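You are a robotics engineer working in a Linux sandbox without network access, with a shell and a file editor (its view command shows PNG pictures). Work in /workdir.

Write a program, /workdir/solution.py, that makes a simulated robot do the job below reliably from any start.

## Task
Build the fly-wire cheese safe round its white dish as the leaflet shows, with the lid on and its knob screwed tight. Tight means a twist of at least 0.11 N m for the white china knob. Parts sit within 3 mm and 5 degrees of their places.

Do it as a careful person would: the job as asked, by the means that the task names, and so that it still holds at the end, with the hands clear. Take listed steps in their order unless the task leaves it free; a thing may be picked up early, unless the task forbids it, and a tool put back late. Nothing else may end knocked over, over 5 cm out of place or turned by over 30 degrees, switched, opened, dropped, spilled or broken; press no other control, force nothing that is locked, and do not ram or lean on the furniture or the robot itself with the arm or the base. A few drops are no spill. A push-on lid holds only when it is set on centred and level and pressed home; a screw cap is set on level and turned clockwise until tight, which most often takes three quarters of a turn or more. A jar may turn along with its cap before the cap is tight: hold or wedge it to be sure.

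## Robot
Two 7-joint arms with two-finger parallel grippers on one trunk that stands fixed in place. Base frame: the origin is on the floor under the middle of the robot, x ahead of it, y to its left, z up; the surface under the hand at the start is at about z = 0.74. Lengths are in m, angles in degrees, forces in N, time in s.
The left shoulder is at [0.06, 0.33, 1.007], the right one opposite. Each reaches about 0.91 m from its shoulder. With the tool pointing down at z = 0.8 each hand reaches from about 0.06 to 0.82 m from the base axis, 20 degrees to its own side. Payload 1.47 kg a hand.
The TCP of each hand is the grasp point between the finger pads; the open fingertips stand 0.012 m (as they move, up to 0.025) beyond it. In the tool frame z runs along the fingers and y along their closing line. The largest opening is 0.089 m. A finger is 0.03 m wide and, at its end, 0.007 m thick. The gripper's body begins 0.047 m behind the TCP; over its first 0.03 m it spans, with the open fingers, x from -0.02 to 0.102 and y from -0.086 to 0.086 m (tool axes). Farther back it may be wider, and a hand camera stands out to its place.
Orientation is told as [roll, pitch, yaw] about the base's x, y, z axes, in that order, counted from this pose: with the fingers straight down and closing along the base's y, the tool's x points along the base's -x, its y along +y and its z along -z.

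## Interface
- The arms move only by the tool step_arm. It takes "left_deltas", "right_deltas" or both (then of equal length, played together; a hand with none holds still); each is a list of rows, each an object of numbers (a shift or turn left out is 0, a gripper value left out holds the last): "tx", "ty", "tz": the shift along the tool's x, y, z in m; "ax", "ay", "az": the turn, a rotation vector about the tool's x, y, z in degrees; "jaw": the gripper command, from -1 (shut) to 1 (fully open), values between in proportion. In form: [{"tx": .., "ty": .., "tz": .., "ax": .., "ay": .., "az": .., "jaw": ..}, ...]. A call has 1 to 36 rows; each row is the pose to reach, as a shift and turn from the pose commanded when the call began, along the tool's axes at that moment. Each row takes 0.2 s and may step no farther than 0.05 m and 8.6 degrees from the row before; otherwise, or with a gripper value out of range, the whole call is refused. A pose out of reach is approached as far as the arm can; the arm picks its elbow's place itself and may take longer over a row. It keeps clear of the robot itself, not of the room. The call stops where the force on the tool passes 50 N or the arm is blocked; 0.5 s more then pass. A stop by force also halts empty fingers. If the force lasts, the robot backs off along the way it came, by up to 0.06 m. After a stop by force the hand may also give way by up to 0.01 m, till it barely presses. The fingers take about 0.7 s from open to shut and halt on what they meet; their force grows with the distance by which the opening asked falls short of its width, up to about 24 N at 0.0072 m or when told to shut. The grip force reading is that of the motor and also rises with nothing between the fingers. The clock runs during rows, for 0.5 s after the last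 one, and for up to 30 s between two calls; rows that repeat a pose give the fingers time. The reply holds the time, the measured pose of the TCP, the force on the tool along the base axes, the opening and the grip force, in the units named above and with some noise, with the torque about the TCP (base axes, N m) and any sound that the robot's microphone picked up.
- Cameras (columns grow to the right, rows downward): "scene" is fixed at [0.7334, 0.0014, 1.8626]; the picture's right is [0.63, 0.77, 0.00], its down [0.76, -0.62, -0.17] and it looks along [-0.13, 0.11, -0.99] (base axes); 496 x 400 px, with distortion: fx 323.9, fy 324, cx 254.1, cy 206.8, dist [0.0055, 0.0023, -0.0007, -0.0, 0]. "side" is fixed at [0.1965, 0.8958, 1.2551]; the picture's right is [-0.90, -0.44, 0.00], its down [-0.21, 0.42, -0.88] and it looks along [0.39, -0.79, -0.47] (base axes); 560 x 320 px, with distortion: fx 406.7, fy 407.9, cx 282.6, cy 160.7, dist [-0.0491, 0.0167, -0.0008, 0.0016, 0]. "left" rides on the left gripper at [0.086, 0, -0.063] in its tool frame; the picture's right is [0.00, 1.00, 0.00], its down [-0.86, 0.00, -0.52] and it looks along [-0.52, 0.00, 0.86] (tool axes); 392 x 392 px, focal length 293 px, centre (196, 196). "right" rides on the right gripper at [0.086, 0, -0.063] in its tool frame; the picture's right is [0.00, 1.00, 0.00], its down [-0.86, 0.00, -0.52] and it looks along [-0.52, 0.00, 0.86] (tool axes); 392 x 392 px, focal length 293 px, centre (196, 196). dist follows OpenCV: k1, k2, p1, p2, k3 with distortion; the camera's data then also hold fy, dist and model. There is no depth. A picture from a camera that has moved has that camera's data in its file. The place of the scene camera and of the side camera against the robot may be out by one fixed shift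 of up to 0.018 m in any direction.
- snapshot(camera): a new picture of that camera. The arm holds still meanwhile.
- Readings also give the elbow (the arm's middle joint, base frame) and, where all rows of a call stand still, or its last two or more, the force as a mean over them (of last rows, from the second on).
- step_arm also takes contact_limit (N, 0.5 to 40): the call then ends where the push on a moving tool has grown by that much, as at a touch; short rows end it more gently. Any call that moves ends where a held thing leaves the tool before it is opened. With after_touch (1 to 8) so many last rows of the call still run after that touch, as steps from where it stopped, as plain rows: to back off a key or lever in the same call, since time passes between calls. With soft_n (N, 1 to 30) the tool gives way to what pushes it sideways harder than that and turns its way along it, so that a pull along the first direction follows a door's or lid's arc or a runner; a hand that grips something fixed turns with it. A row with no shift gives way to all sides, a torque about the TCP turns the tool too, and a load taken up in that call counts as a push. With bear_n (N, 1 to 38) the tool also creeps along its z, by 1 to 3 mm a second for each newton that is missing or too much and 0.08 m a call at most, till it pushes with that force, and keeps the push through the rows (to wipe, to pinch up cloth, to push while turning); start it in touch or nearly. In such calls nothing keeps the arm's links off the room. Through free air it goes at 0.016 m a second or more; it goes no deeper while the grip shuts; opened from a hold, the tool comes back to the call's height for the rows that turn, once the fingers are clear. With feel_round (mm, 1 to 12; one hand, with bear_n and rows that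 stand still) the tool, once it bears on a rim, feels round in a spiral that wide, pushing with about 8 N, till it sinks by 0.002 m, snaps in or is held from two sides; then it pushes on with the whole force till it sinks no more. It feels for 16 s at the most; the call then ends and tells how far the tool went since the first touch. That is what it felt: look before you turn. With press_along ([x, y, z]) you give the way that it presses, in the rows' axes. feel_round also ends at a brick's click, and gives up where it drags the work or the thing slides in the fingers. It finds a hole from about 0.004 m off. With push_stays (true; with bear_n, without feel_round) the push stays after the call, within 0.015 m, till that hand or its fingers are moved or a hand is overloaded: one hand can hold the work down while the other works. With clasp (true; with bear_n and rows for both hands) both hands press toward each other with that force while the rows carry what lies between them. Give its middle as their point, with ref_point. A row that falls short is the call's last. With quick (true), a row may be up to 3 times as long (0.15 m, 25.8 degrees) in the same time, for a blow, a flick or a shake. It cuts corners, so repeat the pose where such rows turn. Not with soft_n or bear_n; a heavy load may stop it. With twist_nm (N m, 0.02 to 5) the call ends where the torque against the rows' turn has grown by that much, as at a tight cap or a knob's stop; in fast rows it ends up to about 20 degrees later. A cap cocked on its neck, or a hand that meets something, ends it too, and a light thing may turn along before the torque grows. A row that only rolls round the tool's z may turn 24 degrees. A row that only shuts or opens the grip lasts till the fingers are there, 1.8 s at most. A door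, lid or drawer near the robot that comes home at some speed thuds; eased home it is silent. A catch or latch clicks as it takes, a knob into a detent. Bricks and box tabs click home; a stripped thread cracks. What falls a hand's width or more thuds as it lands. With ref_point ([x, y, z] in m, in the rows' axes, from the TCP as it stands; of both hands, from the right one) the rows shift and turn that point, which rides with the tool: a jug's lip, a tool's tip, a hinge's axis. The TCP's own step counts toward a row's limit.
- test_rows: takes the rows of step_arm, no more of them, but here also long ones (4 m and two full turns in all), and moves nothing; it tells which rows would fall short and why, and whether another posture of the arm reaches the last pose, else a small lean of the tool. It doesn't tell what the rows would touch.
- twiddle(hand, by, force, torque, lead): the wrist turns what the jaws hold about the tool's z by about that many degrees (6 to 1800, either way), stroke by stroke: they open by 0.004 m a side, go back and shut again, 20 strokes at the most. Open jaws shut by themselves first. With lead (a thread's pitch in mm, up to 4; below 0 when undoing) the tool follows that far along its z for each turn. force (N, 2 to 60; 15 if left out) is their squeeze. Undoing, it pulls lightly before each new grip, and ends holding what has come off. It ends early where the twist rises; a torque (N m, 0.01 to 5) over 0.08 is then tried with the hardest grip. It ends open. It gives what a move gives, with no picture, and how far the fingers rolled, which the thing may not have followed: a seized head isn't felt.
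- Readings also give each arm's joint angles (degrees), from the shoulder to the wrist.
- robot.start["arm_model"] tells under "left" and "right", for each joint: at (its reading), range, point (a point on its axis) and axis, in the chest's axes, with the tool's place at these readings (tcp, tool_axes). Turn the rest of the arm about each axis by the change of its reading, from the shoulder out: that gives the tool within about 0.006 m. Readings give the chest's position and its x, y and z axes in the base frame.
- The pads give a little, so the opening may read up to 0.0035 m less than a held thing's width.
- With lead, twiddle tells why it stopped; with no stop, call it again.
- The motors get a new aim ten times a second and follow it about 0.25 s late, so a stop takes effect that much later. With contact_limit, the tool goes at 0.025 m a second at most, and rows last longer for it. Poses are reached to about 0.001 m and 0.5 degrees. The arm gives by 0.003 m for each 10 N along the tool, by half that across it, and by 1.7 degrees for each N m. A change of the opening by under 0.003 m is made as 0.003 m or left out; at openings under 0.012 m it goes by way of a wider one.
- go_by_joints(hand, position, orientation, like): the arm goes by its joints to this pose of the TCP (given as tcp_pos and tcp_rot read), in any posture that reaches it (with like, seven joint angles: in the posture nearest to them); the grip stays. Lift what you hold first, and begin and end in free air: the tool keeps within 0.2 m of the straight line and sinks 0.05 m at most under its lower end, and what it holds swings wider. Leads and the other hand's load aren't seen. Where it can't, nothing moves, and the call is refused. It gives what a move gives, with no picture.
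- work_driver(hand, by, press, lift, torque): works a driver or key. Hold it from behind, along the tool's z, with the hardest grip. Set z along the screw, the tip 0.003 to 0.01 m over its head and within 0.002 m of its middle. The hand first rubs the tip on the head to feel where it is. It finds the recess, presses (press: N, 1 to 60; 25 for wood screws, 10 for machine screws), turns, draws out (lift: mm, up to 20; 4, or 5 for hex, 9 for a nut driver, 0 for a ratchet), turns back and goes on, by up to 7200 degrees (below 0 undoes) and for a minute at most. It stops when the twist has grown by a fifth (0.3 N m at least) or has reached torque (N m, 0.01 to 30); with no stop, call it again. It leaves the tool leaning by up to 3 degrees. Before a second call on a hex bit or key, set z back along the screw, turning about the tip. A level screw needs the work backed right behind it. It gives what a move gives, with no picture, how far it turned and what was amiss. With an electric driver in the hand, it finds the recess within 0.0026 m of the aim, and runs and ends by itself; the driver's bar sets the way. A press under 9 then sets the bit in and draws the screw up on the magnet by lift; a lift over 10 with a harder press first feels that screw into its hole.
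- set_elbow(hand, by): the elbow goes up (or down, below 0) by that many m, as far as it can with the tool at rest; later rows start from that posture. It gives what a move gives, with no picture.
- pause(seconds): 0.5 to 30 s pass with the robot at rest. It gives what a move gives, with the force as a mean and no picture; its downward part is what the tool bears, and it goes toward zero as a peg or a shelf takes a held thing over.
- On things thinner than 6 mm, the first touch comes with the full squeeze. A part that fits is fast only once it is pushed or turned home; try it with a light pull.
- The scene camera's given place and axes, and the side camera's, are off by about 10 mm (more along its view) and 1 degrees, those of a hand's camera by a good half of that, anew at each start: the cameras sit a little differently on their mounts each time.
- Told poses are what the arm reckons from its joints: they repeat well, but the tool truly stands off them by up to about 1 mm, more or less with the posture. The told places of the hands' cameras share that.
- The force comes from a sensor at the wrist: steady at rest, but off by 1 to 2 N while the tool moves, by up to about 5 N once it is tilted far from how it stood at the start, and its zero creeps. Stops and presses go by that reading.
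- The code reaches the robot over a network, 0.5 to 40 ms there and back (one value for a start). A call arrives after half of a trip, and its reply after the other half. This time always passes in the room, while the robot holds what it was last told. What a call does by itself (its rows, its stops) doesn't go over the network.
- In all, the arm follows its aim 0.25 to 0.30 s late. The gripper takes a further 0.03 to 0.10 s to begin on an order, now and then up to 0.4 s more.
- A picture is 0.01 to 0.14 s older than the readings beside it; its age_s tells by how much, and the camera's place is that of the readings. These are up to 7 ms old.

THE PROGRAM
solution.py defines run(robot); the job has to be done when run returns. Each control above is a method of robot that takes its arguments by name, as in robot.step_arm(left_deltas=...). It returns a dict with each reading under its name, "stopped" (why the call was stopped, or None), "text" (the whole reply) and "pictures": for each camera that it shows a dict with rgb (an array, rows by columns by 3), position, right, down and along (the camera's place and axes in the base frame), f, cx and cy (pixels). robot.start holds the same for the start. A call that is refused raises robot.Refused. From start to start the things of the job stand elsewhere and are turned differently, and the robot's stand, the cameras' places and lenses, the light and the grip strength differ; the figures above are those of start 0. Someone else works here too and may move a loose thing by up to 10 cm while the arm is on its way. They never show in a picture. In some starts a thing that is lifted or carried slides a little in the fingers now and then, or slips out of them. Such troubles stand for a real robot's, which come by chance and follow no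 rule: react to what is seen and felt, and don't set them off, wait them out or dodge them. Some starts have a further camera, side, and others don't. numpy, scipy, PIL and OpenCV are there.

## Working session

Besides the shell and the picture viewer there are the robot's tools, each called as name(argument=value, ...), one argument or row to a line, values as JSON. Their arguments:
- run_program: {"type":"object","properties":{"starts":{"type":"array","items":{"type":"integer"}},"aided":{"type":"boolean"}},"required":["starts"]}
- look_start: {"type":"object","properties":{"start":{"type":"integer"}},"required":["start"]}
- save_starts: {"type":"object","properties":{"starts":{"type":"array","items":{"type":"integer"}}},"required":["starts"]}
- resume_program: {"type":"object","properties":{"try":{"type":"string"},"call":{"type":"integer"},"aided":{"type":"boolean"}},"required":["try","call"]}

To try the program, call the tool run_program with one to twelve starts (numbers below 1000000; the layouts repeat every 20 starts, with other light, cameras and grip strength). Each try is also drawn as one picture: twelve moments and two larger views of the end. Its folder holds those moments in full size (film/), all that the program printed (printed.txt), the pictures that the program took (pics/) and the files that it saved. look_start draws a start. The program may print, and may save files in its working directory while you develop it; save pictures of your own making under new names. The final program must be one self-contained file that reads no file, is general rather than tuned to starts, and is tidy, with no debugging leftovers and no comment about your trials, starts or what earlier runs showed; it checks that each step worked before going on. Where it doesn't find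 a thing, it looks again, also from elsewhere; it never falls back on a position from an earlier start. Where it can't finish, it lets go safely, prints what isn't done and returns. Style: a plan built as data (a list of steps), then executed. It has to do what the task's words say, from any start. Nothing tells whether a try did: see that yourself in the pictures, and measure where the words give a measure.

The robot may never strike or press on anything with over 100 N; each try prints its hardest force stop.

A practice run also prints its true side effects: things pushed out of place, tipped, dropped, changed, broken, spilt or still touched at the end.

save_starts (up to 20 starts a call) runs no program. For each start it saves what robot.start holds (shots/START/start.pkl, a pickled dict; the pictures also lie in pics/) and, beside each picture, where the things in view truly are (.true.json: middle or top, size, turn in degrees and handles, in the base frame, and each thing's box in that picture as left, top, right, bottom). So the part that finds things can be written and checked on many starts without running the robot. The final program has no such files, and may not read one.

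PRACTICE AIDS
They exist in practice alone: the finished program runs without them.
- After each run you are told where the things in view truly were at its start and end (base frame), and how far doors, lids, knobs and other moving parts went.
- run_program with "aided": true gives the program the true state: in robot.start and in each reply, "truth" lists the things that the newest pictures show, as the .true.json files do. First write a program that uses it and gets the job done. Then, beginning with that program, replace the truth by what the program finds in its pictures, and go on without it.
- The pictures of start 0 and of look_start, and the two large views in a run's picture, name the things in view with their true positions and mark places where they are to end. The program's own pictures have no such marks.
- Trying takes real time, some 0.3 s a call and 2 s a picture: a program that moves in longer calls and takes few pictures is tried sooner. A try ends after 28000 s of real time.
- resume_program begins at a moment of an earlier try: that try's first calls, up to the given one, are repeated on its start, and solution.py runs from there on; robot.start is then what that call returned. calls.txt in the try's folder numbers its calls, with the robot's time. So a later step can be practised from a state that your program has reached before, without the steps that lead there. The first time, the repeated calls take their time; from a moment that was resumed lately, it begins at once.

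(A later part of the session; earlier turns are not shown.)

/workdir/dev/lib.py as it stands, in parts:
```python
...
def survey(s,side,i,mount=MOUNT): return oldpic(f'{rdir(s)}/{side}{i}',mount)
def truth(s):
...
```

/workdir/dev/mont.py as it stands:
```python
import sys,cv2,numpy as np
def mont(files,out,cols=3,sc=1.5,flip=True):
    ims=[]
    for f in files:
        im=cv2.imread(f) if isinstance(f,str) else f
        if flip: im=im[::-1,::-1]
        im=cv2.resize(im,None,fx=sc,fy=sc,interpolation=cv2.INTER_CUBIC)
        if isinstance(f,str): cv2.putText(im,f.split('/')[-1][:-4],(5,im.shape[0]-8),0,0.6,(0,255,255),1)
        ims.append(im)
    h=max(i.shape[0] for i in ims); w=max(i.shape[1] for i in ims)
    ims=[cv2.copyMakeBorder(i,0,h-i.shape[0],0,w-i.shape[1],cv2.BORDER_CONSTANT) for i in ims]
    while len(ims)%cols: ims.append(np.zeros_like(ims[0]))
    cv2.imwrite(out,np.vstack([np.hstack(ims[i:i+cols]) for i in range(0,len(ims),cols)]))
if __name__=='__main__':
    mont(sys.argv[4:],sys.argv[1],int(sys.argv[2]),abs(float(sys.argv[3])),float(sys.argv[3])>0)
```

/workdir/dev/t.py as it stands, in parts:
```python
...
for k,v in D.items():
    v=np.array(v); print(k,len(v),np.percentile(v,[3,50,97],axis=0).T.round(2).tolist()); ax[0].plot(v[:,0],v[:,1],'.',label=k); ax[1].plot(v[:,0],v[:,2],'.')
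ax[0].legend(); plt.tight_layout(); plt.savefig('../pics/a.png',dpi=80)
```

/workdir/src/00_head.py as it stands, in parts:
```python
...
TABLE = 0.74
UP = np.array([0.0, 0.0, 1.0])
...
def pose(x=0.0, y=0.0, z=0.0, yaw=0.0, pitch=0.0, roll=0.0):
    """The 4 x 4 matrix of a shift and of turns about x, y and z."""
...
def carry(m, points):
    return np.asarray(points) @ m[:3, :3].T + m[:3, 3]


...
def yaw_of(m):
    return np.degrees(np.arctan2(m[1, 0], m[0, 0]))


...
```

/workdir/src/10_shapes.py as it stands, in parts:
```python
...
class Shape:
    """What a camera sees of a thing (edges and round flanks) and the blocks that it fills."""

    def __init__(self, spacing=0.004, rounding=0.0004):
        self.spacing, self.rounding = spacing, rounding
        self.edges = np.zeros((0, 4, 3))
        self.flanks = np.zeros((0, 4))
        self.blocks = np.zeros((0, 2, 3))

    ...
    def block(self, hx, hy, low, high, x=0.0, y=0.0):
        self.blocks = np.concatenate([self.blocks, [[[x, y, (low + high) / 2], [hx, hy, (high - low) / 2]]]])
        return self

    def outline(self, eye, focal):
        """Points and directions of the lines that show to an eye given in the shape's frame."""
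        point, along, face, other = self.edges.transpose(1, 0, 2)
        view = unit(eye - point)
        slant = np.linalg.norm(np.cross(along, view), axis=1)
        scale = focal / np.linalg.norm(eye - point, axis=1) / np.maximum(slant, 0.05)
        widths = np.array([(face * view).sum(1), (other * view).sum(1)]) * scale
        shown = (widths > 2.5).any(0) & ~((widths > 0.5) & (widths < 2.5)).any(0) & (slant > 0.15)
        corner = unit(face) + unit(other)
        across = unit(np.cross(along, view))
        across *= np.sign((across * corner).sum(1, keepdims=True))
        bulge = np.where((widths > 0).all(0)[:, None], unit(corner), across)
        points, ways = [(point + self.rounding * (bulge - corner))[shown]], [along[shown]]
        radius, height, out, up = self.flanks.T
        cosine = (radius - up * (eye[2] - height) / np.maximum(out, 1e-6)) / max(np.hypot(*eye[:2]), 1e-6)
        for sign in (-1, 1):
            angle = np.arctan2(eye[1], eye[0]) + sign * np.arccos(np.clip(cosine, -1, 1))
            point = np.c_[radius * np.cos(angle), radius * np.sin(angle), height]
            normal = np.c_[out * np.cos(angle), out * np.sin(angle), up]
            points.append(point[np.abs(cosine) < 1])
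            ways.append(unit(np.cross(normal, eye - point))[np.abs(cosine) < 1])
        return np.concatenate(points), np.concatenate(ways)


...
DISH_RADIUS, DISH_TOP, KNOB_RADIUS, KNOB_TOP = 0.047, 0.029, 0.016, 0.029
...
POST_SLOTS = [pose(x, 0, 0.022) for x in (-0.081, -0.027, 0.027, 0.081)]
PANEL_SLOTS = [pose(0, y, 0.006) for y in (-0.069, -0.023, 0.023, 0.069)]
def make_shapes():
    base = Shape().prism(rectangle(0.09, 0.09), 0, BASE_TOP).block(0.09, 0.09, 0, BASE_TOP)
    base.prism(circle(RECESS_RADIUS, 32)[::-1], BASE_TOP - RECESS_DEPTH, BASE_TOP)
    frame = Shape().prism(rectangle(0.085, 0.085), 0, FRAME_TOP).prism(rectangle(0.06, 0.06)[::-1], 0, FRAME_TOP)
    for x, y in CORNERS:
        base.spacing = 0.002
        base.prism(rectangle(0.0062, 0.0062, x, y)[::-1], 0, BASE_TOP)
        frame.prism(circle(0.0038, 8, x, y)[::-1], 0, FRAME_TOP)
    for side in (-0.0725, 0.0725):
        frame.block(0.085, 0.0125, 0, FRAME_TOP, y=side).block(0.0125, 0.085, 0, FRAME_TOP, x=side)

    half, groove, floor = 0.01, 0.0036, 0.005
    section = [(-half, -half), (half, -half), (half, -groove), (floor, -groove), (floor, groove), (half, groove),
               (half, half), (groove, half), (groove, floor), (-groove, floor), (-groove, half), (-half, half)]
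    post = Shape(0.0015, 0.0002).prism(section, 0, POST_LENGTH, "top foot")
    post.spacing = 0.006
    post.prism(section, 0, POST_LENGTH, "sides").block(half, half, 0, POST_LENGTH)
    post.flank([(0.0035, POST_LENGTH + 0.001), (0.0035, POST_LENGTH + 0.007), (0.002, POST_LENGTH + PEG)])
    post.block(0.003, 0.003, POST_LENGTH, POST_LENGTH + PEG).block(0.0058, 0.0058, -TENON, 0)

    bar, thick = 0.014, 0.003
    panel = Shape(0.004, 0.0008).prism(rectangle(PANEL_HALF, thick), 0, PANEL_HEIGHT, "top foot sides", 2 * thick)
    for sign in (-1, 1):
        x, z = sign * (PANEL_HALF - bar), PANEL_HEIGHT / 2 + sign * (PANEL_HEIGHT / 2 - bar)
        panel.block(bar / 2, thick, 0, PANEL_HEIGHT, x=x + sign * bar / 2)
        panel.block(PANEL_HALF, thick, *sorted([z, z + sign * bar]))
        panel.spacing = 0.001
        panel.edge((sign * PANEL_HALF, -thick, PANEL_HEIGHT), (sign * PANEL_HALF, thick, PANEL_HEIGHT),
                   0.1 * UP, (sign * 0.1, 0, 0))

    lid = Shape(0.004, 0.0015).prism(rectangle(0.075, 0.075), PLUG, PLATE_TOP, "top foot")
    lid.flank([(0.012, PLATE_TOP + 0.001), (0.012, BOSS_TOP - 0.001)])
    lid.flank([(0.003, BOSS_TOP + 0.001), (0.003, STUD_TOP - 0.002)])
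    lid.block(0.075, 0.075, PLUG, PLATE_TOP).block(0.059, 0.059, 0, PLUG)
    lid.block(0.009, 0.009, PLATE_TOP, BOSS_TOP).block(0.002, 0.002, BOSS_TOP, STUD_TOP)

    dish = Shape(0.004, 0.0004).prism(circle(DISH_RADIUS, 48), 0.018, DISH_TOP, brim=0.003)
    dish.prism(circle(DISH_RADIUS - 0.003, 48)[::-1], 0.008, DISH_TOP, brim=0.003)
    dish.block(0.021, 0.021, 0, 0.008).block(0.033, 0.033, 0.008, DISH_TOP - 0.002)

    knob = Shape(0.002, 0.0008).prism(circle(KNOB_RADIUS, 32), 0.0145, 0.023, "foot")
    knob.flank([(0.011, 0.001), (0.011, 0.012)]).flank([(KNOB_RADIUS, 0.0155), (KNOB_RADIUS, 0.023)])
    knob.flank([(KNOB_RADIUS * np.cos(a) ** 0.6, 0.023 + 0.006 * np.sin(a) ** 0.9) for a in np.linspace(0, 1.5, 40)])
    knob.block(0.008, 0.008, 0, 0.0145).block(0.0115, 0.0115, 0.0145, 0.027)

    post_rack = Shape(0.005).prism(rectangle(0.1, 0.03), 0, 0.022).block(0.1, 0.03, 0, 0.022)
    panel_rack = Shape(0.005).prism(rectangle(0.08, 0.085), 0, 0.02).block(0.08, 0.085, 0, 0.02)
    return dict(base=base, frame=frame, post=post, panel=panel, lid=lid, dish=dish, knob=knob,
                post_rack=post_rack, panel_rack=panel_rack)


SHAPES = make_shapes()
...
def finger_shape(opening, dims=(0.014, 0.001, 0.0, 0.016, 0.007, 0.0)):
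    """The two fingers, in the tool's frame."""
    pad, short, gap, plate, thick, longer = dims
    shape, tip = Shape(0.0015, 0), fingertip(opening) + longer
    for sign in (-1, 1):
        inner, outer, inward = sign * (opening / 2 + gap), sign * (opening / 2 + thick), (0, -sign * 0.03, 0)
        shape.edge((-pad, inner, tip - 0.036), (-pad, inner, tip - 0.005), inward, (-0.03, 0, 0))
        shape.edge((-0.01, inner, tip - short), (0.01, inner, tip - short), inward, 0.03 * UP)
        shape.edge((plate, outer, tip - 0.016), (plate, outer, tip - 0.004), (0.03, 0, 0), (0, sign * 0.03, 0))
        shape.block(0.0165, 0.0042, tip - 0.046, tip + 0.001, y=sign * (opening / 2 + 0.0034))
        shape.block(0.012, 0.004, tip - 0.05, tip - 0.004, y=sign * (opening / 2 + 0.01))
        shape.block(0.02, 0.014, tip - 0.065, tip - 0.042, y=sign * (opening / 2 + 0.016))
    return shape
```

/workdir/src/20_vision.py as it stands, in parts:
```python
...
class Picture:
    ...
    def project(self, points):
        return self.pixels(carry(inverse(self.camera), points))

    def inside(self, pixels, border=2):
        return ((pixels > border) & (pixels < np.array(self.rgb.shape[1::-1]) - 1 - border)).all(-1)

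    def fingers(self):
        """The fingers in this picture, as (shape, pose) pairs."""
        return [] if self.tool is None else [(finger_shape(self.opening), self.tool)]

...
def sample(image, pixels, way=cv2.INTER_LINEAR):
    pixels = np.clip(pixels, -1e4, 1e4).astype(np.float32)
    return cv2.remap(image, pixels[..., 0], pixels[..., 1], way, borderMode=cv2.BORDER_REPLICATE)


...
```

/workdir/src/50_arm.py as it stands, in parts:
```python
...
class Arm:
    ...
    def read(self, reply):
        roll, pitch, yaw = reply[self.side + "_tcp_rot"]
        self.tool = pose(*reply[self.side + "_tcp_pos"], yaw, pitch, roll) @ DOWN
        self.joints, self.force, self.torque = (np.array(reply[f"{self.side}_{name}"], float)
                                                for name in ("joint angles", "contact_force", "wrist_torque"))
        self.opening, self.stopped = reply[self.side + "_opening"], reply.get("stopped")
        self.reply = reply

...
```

View /workdir/pics/a.png

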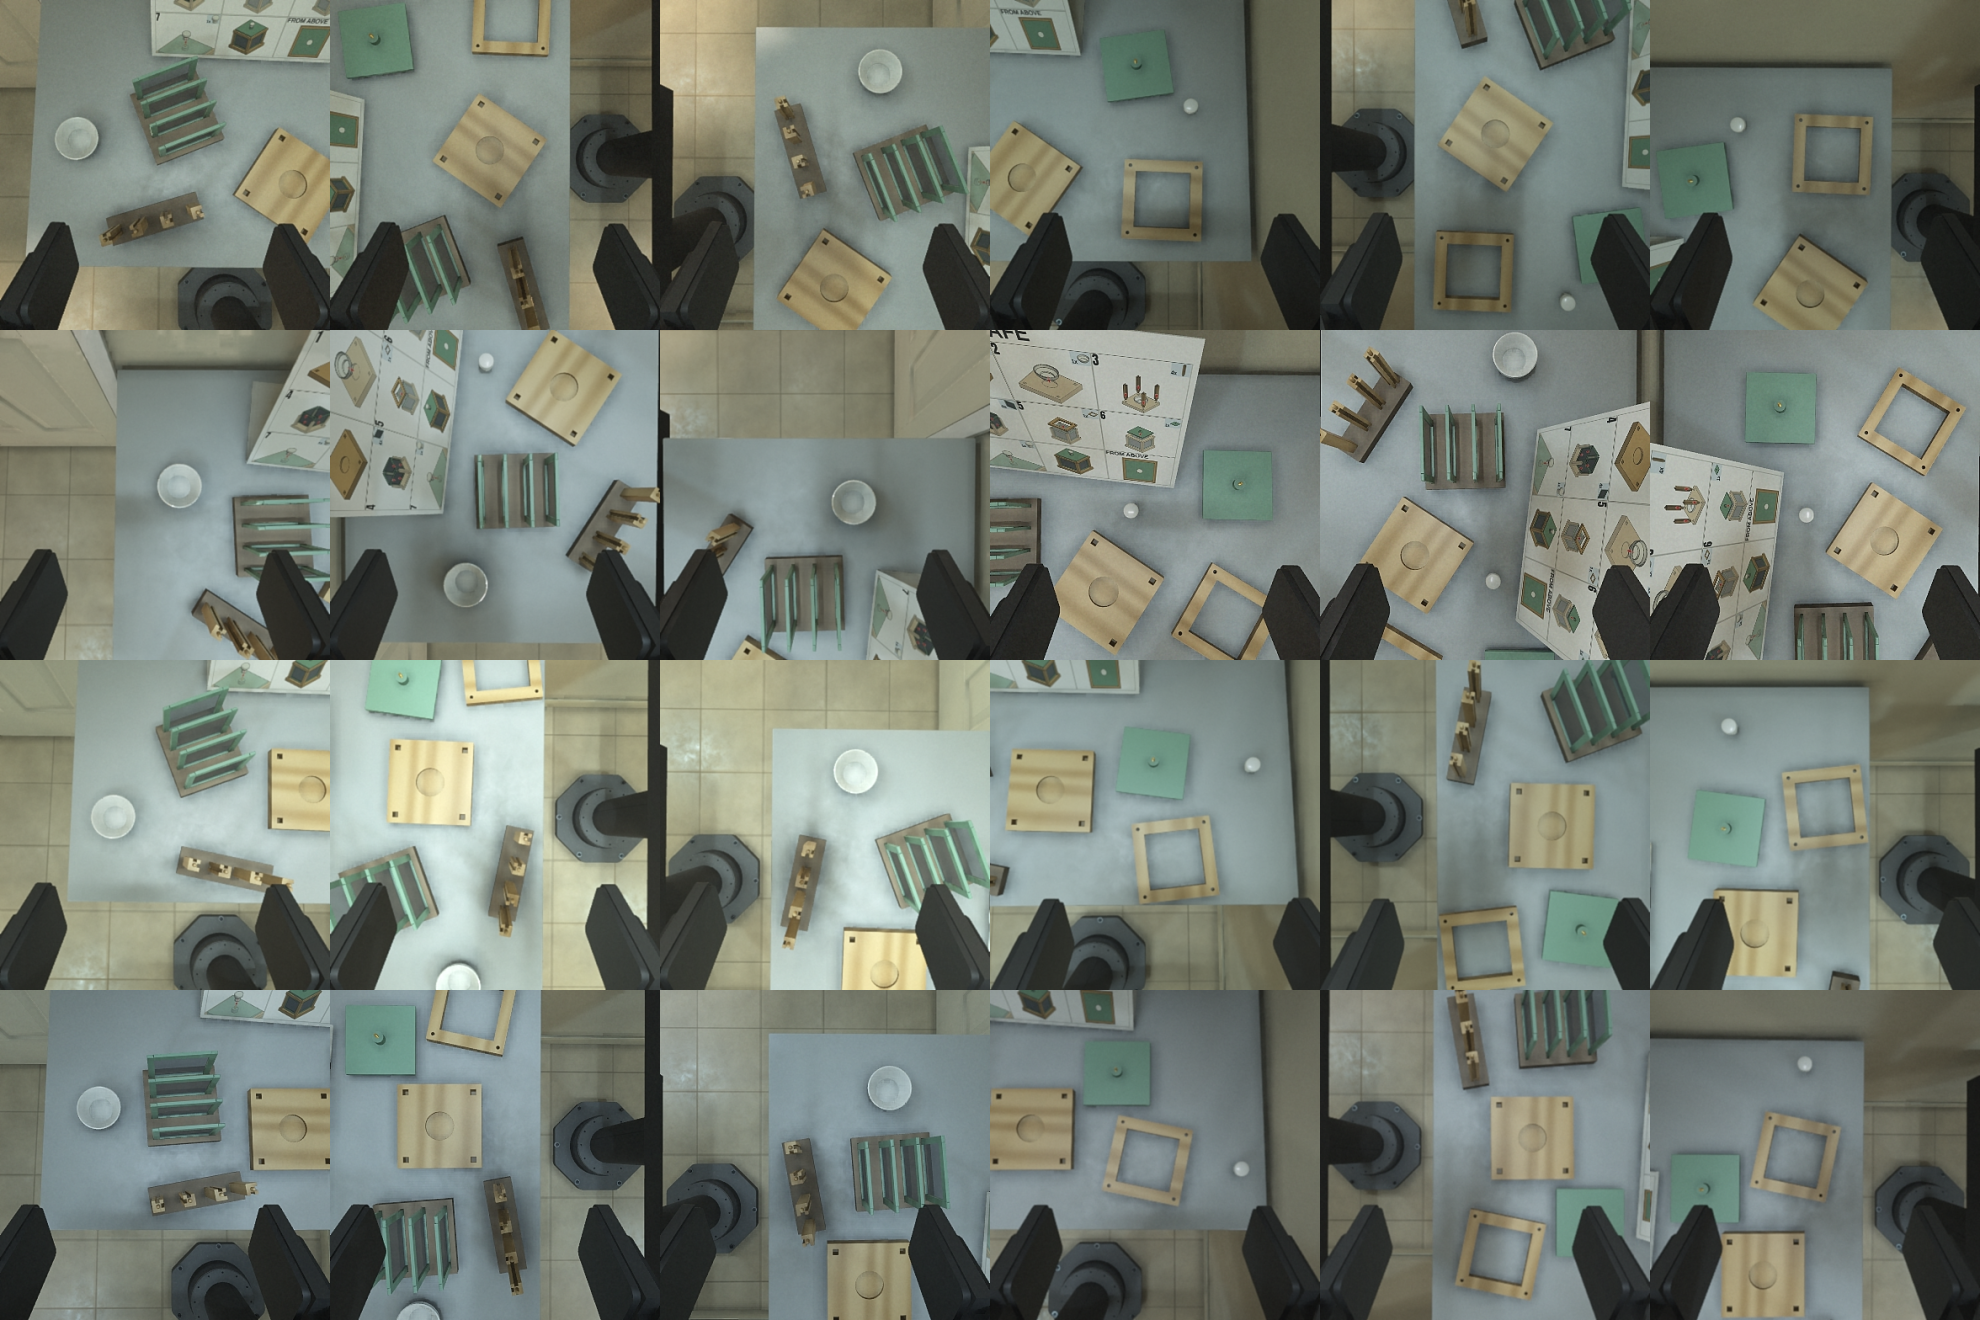

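```bash
cd /workdir/dev; sed -i '/matplotlib/d; /^fig,ax/d; /^ax\[0\]/d; s/; ax\[0\].plot.*//' t.py; sed -i 's/\.round(2)\.tolist()/.astype(float).round(2).tolist()/' t.py; python3 t.py
```

```text
base 53 [[0.33, 0.4, 0.48], [0.02, 0.04, 0.07], [-0.12, -0.03, 0.07]]
frame 26 [[0.34, 0.4, 0.47], [0.03, 0.04, 0.06], [-0.11, -0.02, 0.06]]
lid 45 [[-0.07, -0.06, -0.04], [0.13, 0.15, 0.17], [-0.28, -0.12, -0.03]]
dish 38 [[0.02, 0.04, 0.05], [-0.01, 0.0, 0.01], [0.01, 0.12, 0.2]]
knob 44 [[0.03, 0.06, 0.08], [-0.02, -0.01, 0.0], [0.09, 0.25, 0.35]]
post_rack 30 [[0.19, 0.25, 0.38], [-0.0, 0.0, 0.03], [-0.62, -0.43, -0.34]]
panel_rack 40 [[-0.03, 0.14, 0.24], [0.0, 0.01, 0.12], [-0.53, -0.38, -0.18]]
table 1818 [[-0.03, 0.0, 0.02], [-0.01, -0.0, 0.01], [-0.28, 0.0, 0.11]]
floor 160 [[0.03, 0.21, 0.35], [-0.02, 0.02, 0.05], [-1.51, -1.25, 0.03]]
```

```bash
cd /workdir; python3 - <<'EOF'
import re
s=open('src/10_shapes.py').read()
s=s.replace('''    def __init__(self, spacing=0.004, rounding=0.0004):
        self.spacing, self.rounding = spacing, rounding
''','''    def __init__(self, colour, spacing=0.004, rounding=0.0004):
        self.colour, self.spacing, self.rounding = colour, spacing, rounding
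''')
s=s.replace('''    def outline(self, eye, focal):''','''    def disc(self, radius, low, high):
        for angle in np.radians([20, 45, 70]):
            self.block(radius * np.cos(angle), radius * np.sin(angle), low, high)
        return self

    def corners(self, place):
        """The corners of each block."""
        return carry(place, self.blocks[:, :1] + self.blocks[:, 1:] * np.array(list(product((-1, 1), repeat=3))))

    def outline(self, eye, focal):''')
s=s.replace('base = Shape()','base = Shape("oak")').replace('frame = Shape()','frame = Shape("oak")').replace('post = Shape(0','post = Shape("oak", 0')
s=s.replace('panel = Shape(0','panel = Shape("green", 0').replace('lid = Shape(0','lid = Shape("green", 0').replace('dish = Shape(0.004, 0.0004)','dish = Shape("white")').replace('knob = Shape(0','knob = Shape("white", 0')
s=s.replace('_rack = Shape(0','_rack = Shape("brown", 0').replace('Shape(0.0015, 0), fingertip','Shape("black", 0.0015, 0), fingertip')
s=s.replace('dish.block(0.021, 0.021, 0, 0.008).block(0.033, 0.033, 0.008, DISH_TOP - 0.002)','dish.block(0.021, 0.021, 0, 0.008).disc(DISH_RADIUS - 0.001, 0.008, DISH_TOP - 0.001)')
s=s.replace('knob.block(0.008, 0.008, 0, 0.0145).block(0.0115, 0.0115, 0.0145, 0.027)','knob.block(0.008, 0.008, 0, 0.0145).disc(KNOB_RADIUS - 0.0005, 0.0145, 0.026)')
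s=s.replace('''    return dict(base=base''','''    leaflet = Shape("paper")
    for height in np.arange(0.01, 0.27, 0.02):
        leaflet.block(0.0075, 0.21, height - 0.01, height + 0.01, x=0.7 * height)
    return dict(base=base''').replace('panel_rack=panel_rack)','panel_rack=panel_rack, leaflet=leaflet)')
open('src/10_shapes.py','w').write(s)
EOF
cat > src/30_search.py <<'EOF'
# ---------------------------------------------------------------------------- finding by colour

CELL = 0.004
GRID = np.stack(np.meshgrid(np.arange(0.15, 1.15, CELL), np.arange(-0.76, 0.76, CELL), TABLE, indexing="ij"), -1)[:, :, 0]
# Warmth, greenness and brightness against the table's, and how much each of them varies.
COLOURS = {"oak": ((0.42, 0.04, 0.0), (0.12, 0.06, 0.35)), "green": ((-0.06, 0.16, -0.1), (0.12, 0.06, 0.4)),
           "brown": ((0.23, 0.0, -0.4), (0.11, 0.05, 0.18)), "white": ((0.05, 0.0, 0.25), (0.06, 0.04, 0.12)),
           "paper": ((0.11, 0.0, 0.15), (0.04, 0.03, 0.2)), "table": ((0.0, 0.0, 0.0), (0.05, 0.03, 0.3))}


def tints(picture):
    """The warmth, greenness and brightness of each pixel against those of the table round it."""
    red, green, blue = np.moveaxis(np.log(cv2.GaussianBlur(picture.rgb.astype(np.float32), (0, 0), 0.8) + 6), -1, 0)
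    tint = np.stack([red - blue, green - (red + blue) / 2, (red + green + blue) / 3], -1)
    plain = tint[tint[..., 2] > np.percentile(tint[..., 2], 90) - 0.6]
    plain = plain[plain[:, 1] < np.percentile(plain[:, 1], 75)]
    tint -= np.median(plain[plain[:, 0] < np.percentile(plain[:, 0], 40)], axis=0)
    bare = ((np.abs(tint) < (0.03, 0.03, 0.6)).all(-1) + 1e-4).astype(np.float32)
    tint[..., 2] -= cv2.GaussianBlur(bare * tint[..., 2], (0, 0), 25) / cv2.GaussianBlur(bare, (0, 0), 25)
    return tint


def uncovered(picture, things):
    """Which pixels show none of the (shape, pose) pairs."""
    mask = np.ones(picture.rgb.shape[:2], np.float32)
    for shape, place in list(things) + picture.fingers():
        for corners in picture.project(shape.corners(place)):
            cv2.fillConvexPoly(mask, cv2.convexHull(np.clip(corners, -2000, 2000).astype(np.int32)), 0)
    return cv2.erode(mask, np.ones((5, 5)))


class Overview:
    """Maps of the table's colours from pictures taken high above it, without the things that are known."""

    def __init__(self, pictures, known=()):
        self.views = [(picture, tints(picture), uncovered(picture, known)) for picture in pictures]

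    def leave_out(self, things):
        self.views = [(picture, tint, mask * uncovered(picture, things)) for picture, tint, mask in self.views]

    def likeness(self, colour, height=0.0):
        """How well each cell, taken at a height over the table, matches a colour; 0 where it was not seen."""
        middle, width = map(np.float32, COLOURS[colour])
        total, weight = 0.0, 0.05
        for picture, tint, mask in self.views:
            pixels = picture.project(GRID + height * UP)
            seen = sample(mask, pixels) * picture.inside(pixels)
            total = total + seen * sample(np.exp(-0.5 * (((tint - middle) / width) ** 2).sum(-1)), pixels)
            weight = weight + seen
        return (total / weight).astype(np.float32)

    def candidates(self, things, yaws, count=3):
        """The best (score, pose) pairs for a group of (shape, pose) pairs that stands on the table."""
        maps, best, best_yaw = {}, np.full(GRID.shape[:2], -1.0), np.zeros(GRID.shape[:2])
        for yaw in yaws:
            score = 0
            for layer, kernel in stencils([(shape, pose(yaw=yaw) @ place) for shape, place in things]).items():
                if layer not in maps:
                    maps[layer] = self.likeness(*layer)
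                score = score + cv2.filter2D(maps[layer], -1, kernel, borderType=cv2.BORDER_CONSTANT)
            best_yaw[score > best] = yaw
            best = np.maximum(best, score)
        found = []
        for _ in range(count):
            at = np.unravel_index(best.argmax(), best.shape)
            found.append((best[at], pose(*GRID[at], best_yaw[at])))
            best[np.linalg.norm(GRID - GRID[at], axis=2) < 0.03] = -1
        return found


def stencils(things):
    """For each colour and height in a group's top view, a filter that weighs its patch against the brim round it."""
    tops = sorted(((corners[:, 2].max(), shape.colour, corners[:, :2]) for shape, place in things
                   for corners in shape.corners(place)), key=lambda top: top[0])
    half = int(max(np.abs(outline).max() for _, _, outline in tops) / CELL) + 5
    layers, labels = [], np.full((2 * half + 1, 2 * half + 1), -1, np.int32)
    for height, colour, outline in tops:
        layer = colour, round(height / 0.015) * 0.015
        layers += [layer] * (layer not in layers)
        hull = cv2.convexHull(np.rint((outline[:, ::-1] / CELL + half) * 16).astype(np.int32))
        cv2.fillConvexPoly(labels, hull, layers.index(layer), shift=4)
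    weights = np.sqrt([(labels == i).sum() for i in range(len(layers))])
    filters = {}
    for i, layer in enumerate(layers):
        patch = labels == i
        alike = np.isin(labels, [j for j, other in enumerate(layers) if other[0] == layer[0]])
        brim = cv2.dilate(patch.astype(np.uint8), np.ones((9, 9))) * ~alike
        if weights[i]:
            filters[layer] = np.float32((patch / patch.sum() - brim / max(1, brim.sum())) * weights[i] / weights.sum())
    return filters
EOF
cd dev; cat > t.py <<'EOF'
from lib import *
G={'base':([(SHAPES['base'],pose())],90),'frame':([(SHAPES['frame'],pose())],90),'lid':([(SHAPES['lid'],pose())],90),
 'panel_rack':([(SHAPES['panel_rack'],pose())]+[(SHAPES['panel'],p) for p in PANEL_SLOTS],180),
 'post_rack':([(SHAPES['post_rack'],pose())]+[(SHAPES['post'],p) for p in POST_SLOTS],180),
 'leaflet':([(SHAPES['leaflet'],pose())],-1),'dish':([(SHAPES['dish'],pose())],1),'knob':([(SHAPES['knob'],pose())],1)}
for s in range(20):
    T=truth(s); t0=time.time()
    o=Overview([survey(s,side,i) for side in('left','right') for i in range(3)]); out=[]
    for k,(g,sym) in G.items():
        c=o.candidates(g,np.arange(0,sym,6) if sym>0 else np.arange(-18,19,3)); P=c[0][1]
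        o.leave_out([(sh,P@p) for sh,p in g])
        if k in T: out.append(f"{k[:7]} {c[0][0]:.2f}/{c[1][0]:.2f} {np.linalg.norm((P-T[k][0])[:2,3])*1e3:.0f}mm"+(f" {(yaw_of(P)-yaw_of(T[k][0])+sym/2)%sym-sym/2:.0f}" if sym>1 else ''))
        else: out.append(f"{k[:4]} {c[0][0]:.2f}/{c[1][0]:.2f} {P[0,3]:.2f},{P[1,3]:.2f},{yaw_of(P):.0f}")
    print(s,*out,f'{time.time()-t0:.1f}s',sep='|')
EOF
python3 t.py
```

```text
0|base 0.71/0.47 1mm -2|frame 0.44/0.25 3mm 2|lid 0.70/0.53 6mm 4|panel_r 0.21/0.17 5mm 2|post_ra 0.32/0.23 4mm 1|leaf 0.09/0.09 0.80,0.08,9|dish 0.53/0.25 10mm|knob 0.39/0.35 941mm|3.2s
1|base 0.73/0.47 2mm -1|frame 0.60/0.21 0mm -1|lid 0.81/0.57 2mm 0|panel_r 0.39/0.25 1mm -1|post_ra 0.40/0.31 2mm -1|leaf 0.11/0.10 0.79,0.05,-3|dish 0.53/0.29 4mm|knob 0.47/0.20 2mm|3.1s
2|base 0.73/0.50 2mm -1|frame 0.65/0.24 2mm -2|lid 0.80/0.54 2mm 1|panel_r 0.40/0.28 4mm -1|post_ra 0.42/0.30 1mm 1|leaf 0.17/0.15 0.77,0.02,-3|dish 0.32/0.24 7mm|knob 0.48/0.16 8mm|3.1s
3|base 0.65/0.42 5mm 0|frame 0.48/0.25 3mm 0|lid 0.75/0.53 2mm -1|panel_r 0.27/0.18 8mm 0|post_ra 0.28/0.21 3mm 3|leaf 0.11/0.10 0.39,0.26,0|dish 0.39/0.39 669mm|knob 0.53/0.48 507mm|3.1s
4|base 0.71/0.47 4mm -3|frame 0.66/0.24 6mm -0|lid 0.82/0.55 4mm 1|panel_r 0.42/0.28 1mm -2|post_ra 0.36/0.25 3mm 3|leaf 0.35/0.29 0.63,-0.11,-9|dish 0.41/0.24 8mm|knob 0.51/0.17 2mm|3.1s
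5|base 0.68/0.47 1mm -1|frame 0.62/0.23 7mm 0|lid 0.75/0.53 8mm 2|panel_r 0.26/0.20 10mm 0|post_ra 0.31/0.23 4mm 3|leaf 0.07/0.07 0.84,-0.07,-18|dish 0.48/0.29 9mm|knob 0.52/0.19 5mm|3.0s
6|base 0.69/0.47 4mm -1|frame 0.51/0.28 3mm 0|lid 0.68/0.51 5mm 2|panel_r 0.29/0.20 3mm -2|post_ra 0.27/0.23 6mm 0|leaf 0.13/0.11 0.78,0.04,0|dish 0.26/0.17 14mm|knob 0.45/0.17 3mm|3.2s
7|base 0.70/0.47 0mm -4|frame 0.52/0.22 7mm 0|lid 0.76/0.55 1mm 1|panel_r 0.31/0.20 9mm 0|post_ra 0.32/0.24 4mm 0|leaf 0.10/0.09 0.81,0.05,9|dish 0.59/0.25 4mm|knob 0.41/0.13 6mm|3.2s
8|base 0.73/0.48 2mm 0|frame 0.64/0.23 5mm -1|lid 0.79/0.56 3mm 2|panel_r 0.40/0.26 2mm -3|post_ra 0.42/0.30 1mm -2|leaf 0.11/0.10 0.82,-0.04,-6|dish 0.39/0.24 7mm|knob 0.45/0.24 6mm|3.3s
9|base 0.75/0.48 2mm 0|frame 0.59/0.22 2mm -2|lid 0.76/0.52 1mm -1|panel_r 0.29/0.21 5mm 0|post_ra 0.30/0.22 5mm -1|leaf 0.11/0.11 0.83,-0.13,-15|dish 0.48/0.24 1mm|knob 0.60/0.18 4mm|3.2s
10|base 0.72/0.48 2mm 2|frame 0.54/0.23 4mm -4|lid 0.76/0.52 1mm -1|panel_r 0.17/0.13 8mm -1|post_ra 0.32/0.23 5mm -1|leaf 0.12/0.11 0.79,-0.06,0|dish 0.41/0.25 9mm|knob 0.46/0.18 9mm|3.2s
11|base 0.65/0.44 2mm 0|frame 0.52/0.22 3mm -2|lid 0.77/0.56 2mm -3|panel_r 0.18/0.14 7mm -1|post_ra 0.36/0.26 3mm 3|leaf 0.12/0.12 0.21,0.50,9|dish 0.52/0.42 8mm|knob 0.58/0.56 526mm|3.2s
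12|base 0.73/0.47 1mm -1|frame 0.60/0.26 3mm 3|lid 0.82/0.57 7mm 3|panel_r 0.39/0.25 4mm -1|post_ra 0.39/0.28 5mm -2|leaf 0.11/0.10 0.83,0.01,0|dish 0.54/0.26 1mm|knob 0.56/0.25 3mm|3.2s
13|base 0.63/0.45 7mm 2|frame 0.38/0.18 1mm 0|lid 0.75/0.55 6mm 1|panel_r 0.21/0.16 4mm 4|post_ra 0.32/0.23 4mm -1|leaf 0.09/0.09 0.22,0.27,3|dish 0.50/0.41 571mm|knob 0.59/0.57 683mm|3.2s
14|base 0.74/0.49 4mm 2|frame 0.68/0.25 3mm 0|lid 0.75/0.52 2mm -2|panel_r 0.30/0.23 4mm 1|post_ra 0.45/0.32 4mm 3|leaf 0.14/0.13 0.21,0.26,0|dish 0.52/0.40 4mm|knob 0.57/0.56 2mm|3.2s
15|base 0.64/0.45 3mm -2|frame 0.51/0.19 4mm 3|lid 0.76/0.53 6mm 0|panel_r 0.25/0.19 5mm -2|post_ra 0.44/0.31 2mm 2|leaf 0.10/0.10 0.20,0.49,12|dish 0.58/0.49 6mm|knob 0.60/0.54 445mm|3.2s
16|base 0.68/0.44 4mm 3|frame 0.61/0.25 2mm 1|lid 0.81/0.55 3mm -3|panel_r 0.25/0.18 3mm 1|post_ra 0.32/0.24 3mm 3|leaf 0.05/0.05 0.78,-0.02,-3|dish 0.36/0.29 8mm|knob 0.57/0.40 4mm|3.2s
17|base 0.66/0.45 6mm 1|frame 0.47/0.15 7mm 2|lid 0.75/0.54 5mm -3|panel_r 0.27/0.19 6mm 1|post_ra 0.33/0.23 2mm -2|leaf 0.17/0.17 0.21,0.42,12|dish 0.55/0.39 8mm|knob 0.48/0.48 378mm|3.2s
18|base 0.72/0.47 2mm -1|frame 0.59/0.20 4mm -1|lid 0.77/0.55 3mm 0|panel_r 0.16/0.13 6mm 2|post_ra 0.31/0.21 3mm 2|leaf 0.14/0.14 0.21,0.49,3|dish 0.52/0.49 547mm|knob 0.62/0.56 748mm|3.3s
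19|base 0.67/0.45 5mm 1|frame 0.41/0.22 4mm 1|lid 0.73/0.52 3mm 1|panel_r 0.25/0.22 4mm 3|post_ra 0.28/0.19 5mm 6|leaf 0.06/0.06 0.79,0.12,3|dish 0.48/0.32 9mm|knob 0.42/0.39 108mm|3.3s
```

```bash
cd /workdir/dev; cat > t2.py <<'EOF'
from lib import *
ims=[]
for s in (0,3,13,19):
    o=Overview([survey(s,side,i) for side in('left','right') for i in range(3)])
    tot=0;w=1e-3
    for p,t,m in o.views:
        px=p.project(GRID); seen=(sample(m,px)*p.inside(px))[...,None]; tot=tot+seen*sample(t,px); w=w+seen
    t=tot/w
    for im in (o.likeness('table')*255,t[...,0]*600+60,t[...,2]*250+128,o.likeness('paper',0.02)*255):
        ims.append(cv2.cvtColor(np.clip(im,0,255).astype(np.uint8)[::-1,::-1].copy(),cv2.COLOR_GRAY2BGR))
cv2.imwrite('../pics/a.png',np.vstack([np.hstack(ims[i:i+4]) for i in range(0,16,4)]))
EOF
python3 t2.py
```

```text
(no output)
```

View /workdir/pics/a.png

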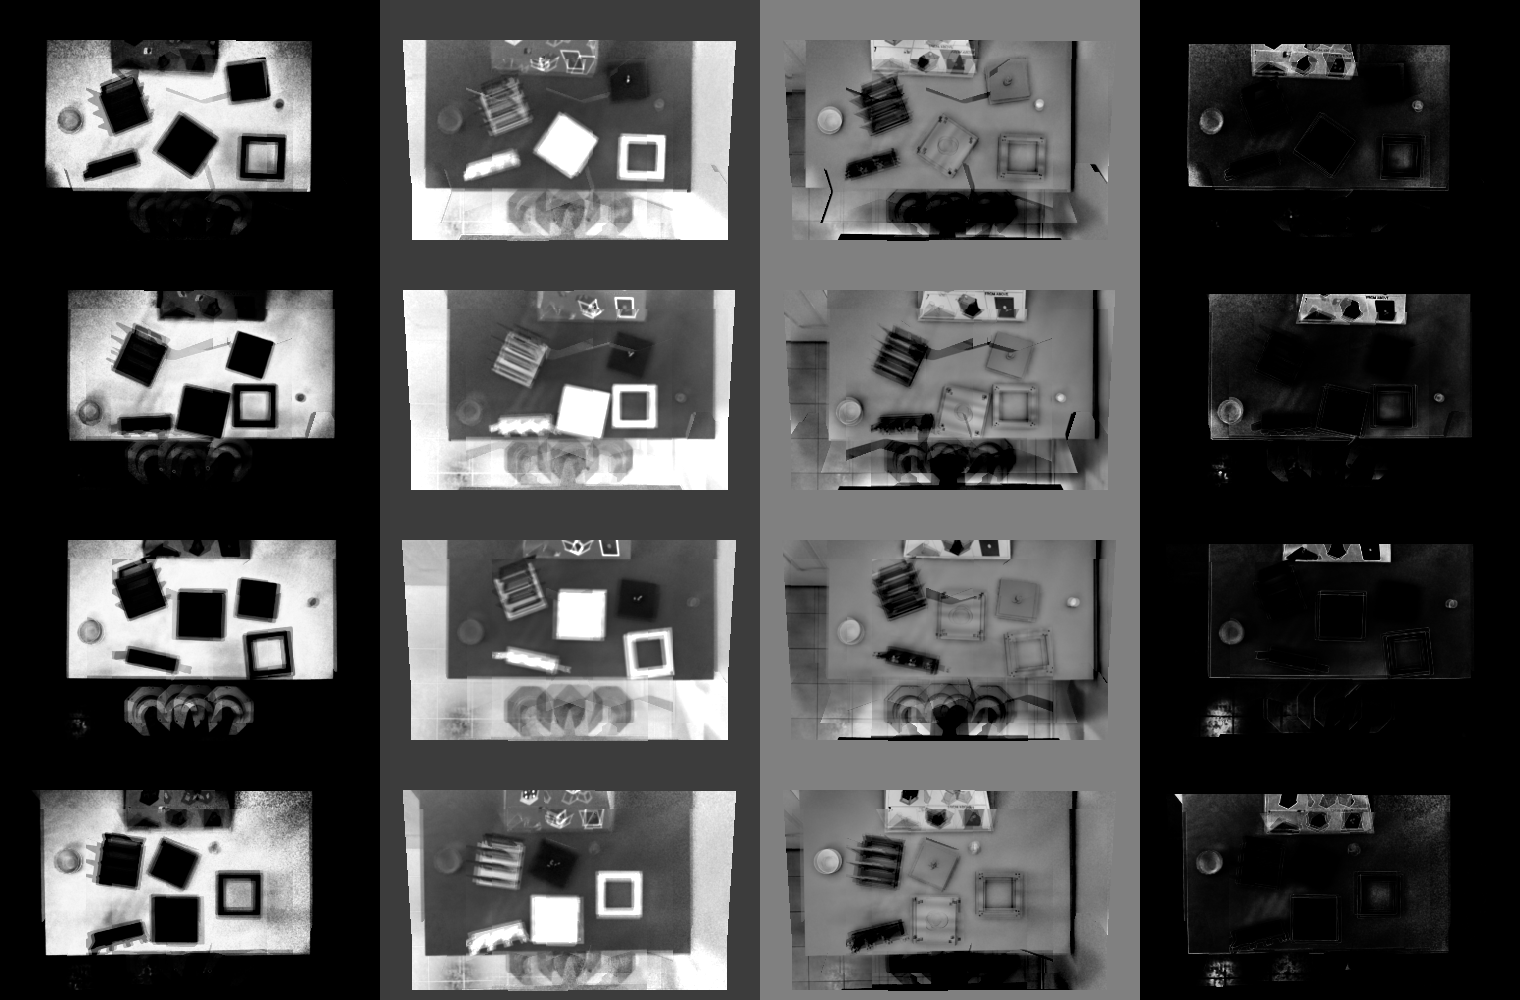

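```bash
cd /workdir; python3 - <<'EOF'
s=open('src/30_search.py').read()
s=s.replace('''           "paper": ((0.11, 0.0, 0.15), (0.04, 0.03, 0.2)), "table"''','''           "paper": ((0.09, 0.0, 0.25), (0.05, 0.03, 0.15)), "table"''')
s=s.replace('''    bare = ((np.abs(tint) < (0.03, 0.03, 0.6)).all(-1) + 1e-4).astype(np.float32)
    tint[..., 2] -= cv2.GaussianBlur(bare * tint[..., 2], (0, 0), 25) / cv2.GaussianBlur(bare, (0, 0), 25)''','''    bare = (np.abs(tint) < (0.03, 0.03, 0.5)).all(-1).astype(np.float32)
    tint[..., 2] -= cv2.GaussianBlur(bare * tint[..., 2], (0, 0), 25) / (cv2.GaussianBlur(bare, (0, 0), 25) + 0.02)''')
s=s.replace('''for picture in pictures]

    def leave_out''','''for picture in pictures]
        self.table = np.ones(GRID.shape[:2], bool)
        bare = self.likeness("table")
        for axis in (0, 1, 0):
            sums = np.r_[0, np.cumsum((bare * self.table.any(1 - axis, keepdims=True)).sum(axis))]
            end = np.argmax(sums - np.minimum.accumulate(sums))
            run = (np.arange(len(sums) - 1) >= sums[:end + 1].argmin()) & (np.arange(len(sums) - 1) < end)
            self.table = self.table.any(1 - axis, keepdims=True) & np.expand_dims(run, axis)

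    def leave_out''')
s=s.replace('matches a colour; 0 where it was not seen."""','matches a colour (below 0: badly, 0: not seen)."""')
s=s.replace('''seen * sample(np.exp(-0.5 * (((tint - middle) / width) ** 2).sum(-1)), pixels)''','''seen * sample(np.exp(-0.5 * (((tint - middle) / width) ** 2).sum(-1)) - 0.25, pixels)''')
s=s.replace('''        found = []
''','''        found, best = [], np.where(self.table, best, -1)
''')
open('src/30_search.py','w').write(s)
EOF
cd dev; sed -i "s/    print(s,\*out/    tb=GRID[o.table]; out=[f'x{tb[:,0].min():.3f} y{tb[:,1].min():.3f} {tb[:,1].max():.2f}']+out[3:]\n    print(s,*out/" t.py; python3 t.py
```

```text
0|x0.386 y-0.484 0.57|panel_r 0.20/0.17 1mm 2|post_ra 0.32/0.23 4mm 1|leaf 0.14/0.14 0.80,0.09,6|dish 0.53/0.26 10mm|knob 0.39/0.36 941mm|3.7s
1|x0.386 y-0.528 0.54|panel_r 0.39/0.26 1mm -1|post_ra 0.39/0.30 2mm -1|leaf 0.19/0.17 0.78,0.05,-3|dish 0.53/0.29 4mm|knob 0.47/0.22 2mm|3.5s
2|x0.290 y-0.576 0.49|panel_r 0.39/0.28 4mm -1|post_ra 0.42/0.30 1mm 1|leaf 0.23/0.19 0.76,0.02,-3|dish 0.30/0.23 7mm|knob 0.48/0.14 8mm|3.4s
3|x0.394 y-0.576 0.48|panel_r 0.27/0.18 8mm 0|post_ra 0.27/0.19 3mm 3|leaf 0.12/0.11 0.87,-0.08,-3|dish 0.22/0.19 9mm|knob 0.48/0.30 7mm|3.4s
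4|x0.190 y-0.760 0.39|panel_r 0.42/0.28 1mm -2|post_ra 0.36/0.25 3mm 3|leaf 0.33/0.27 0.63,-0.11,-9|dish 0.38/0.23 8mm|knob 0.52/0.15 2mm|3.3s
5|x0.382 y-0.584 0.49|panel_r 0.26/0.21 10mm 0|post_ra 0.30/0.22 4mm 3|leaf 0.10/0.10 0.86,-0.07,-15|dish 0.47/0.27 6mm|knob 0.52/0.23 5mm|3.3s
6|x0.338 y-0.584 0.48|panel_r 0.26/0.18 3mm -2|post_ra 0.26/0.22 3mm 0|leaf 0.19/0.17 0.79,0.04,0|dish 0.22/0.14 14mm|knob 0.45/0.13 3mm|3.3s
7|x0.382 y-0.576 0.48|panel_r 0.31/0.20 9mm 0|post_ra 0.32/0.24 4mm 0|leaf 0.16/0.16 0.80,0.05,6|dish 0.59/0.27 4mm|knob 0.41/0.13 6mm|3.2s
8|x0.386 y-0.628 0.44|panel_r 0.39/0.26 2mm -3|post_ra 0.42/0.29 1mm -2|leaf 0.15/0.15 0.81,-0.04,-3|dish 0.38/0.23 7mm|knob 0.46/0.14 6mm|3.3s
9|x0.390 y-0.628 0.44|panel_r 0.29/0.21 5mm 0|post_ra 0.30/0.22 5mm -1|leaf 0.14/0.13 0.82,-0.13,-12|dish 0.47/0.23 1mm|knob 0.60/0.14 4mm|3.3s
10|x0.390 y-0.572 0.49|panel_r 0.17/0.14 8mm -1|post_ra 0.32/0.22 5mm -1|leaf 0.16/0.14 0.80,-0.06,-3|dish 0.41/0.25 9mm|knob 0.47/0.14 9mm|3.4s
11|x0.438 y-0.528 0.54|panel_r 0.18/0.14 7mm -1|post_ra 0.36/0.26 3mm 3|leaf 0.08/0.08 0.70,0.31,-3|dish 0.36/0.31 521mm|knob 0.54/0.48 424mm|3.4s
12|x0.386 y-0.632 0.44|panel_r 0.39/0.25 4mm -1|post_ra 0.38/0.28 5mm -2|leaf 0.14/0.13 0.83,0.01,0|dish 0.54/0.27 1mm|knob 0.56/0.15 3mm|3.4s
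13|x0.434 y-0.584 0.49|panel_r 0.21/0.15 4mm 4|post_ra 0.32/0.23 4mm -1|leaf 0.07/0.07 0.51,0.26,-12|dish 0.43/0.34 573mm|knob 0.50/0.50 597mm|3.5s
14|x0.382 y-0.480 0.59|panel_r 0.30/0.23 4mm 1|post_ra 0.45/0.32 4mm 3|leaf 0.12/0.11 0.83,-0.02,0|dish 0.51/0.32 4mm|knob 0.57/0.15 2mm|3.5s
15|x0.438 y-0.488 0.59|panel_r 0.24/0.19 5mm -2|post_ra 0.43/0.31 2mm 2|leaf 0.10/0.09 0.63,0.16,-3|dish 0.57/0.50 6mm|knob 0.55/0.53 407mm|3.5s
16|x0.438 y-0.584 0.49|panel_r 0.26/0.18 3mm 1|post_ra 0.32/0.22 3mm 3|leaf 0.09/0.08 0.61,0.26,0|dish 0.44/0.39 595mm|knob 0.58/0.45 4mm|3.5s
17|x0.386 y-0.620 0.44|panel_r 0.28/0.20 6mm 1|post_ra 0.32/0.22 2mm -2|leaf 0.12/0.12 0.87,-0.06,-3|dish 0.55/0.24 8mm|knob 0.44/0.16 11mm|3.4s
18|x0.438 y-0.524 0.55|panel_r 0.16/0.13 6mm 2|post_ra 0.31/0.21 3mm 2|leaf 0.09/0.08 0.63,0.31,-12|dish 0.46/0.28 547mm|knob 0.56/0.48 7mm|3.4s
19|x0.330 y-0.480 0.59|panel_r 0.25/0.22 4mm 3|post_ra 0.27/0.17 5mm 6|leaf 0.12/0.12 0.83,0.13,-6|dish 0.48/0.39 9mm|knob 0.42/0.39 108mm|3.4s
```

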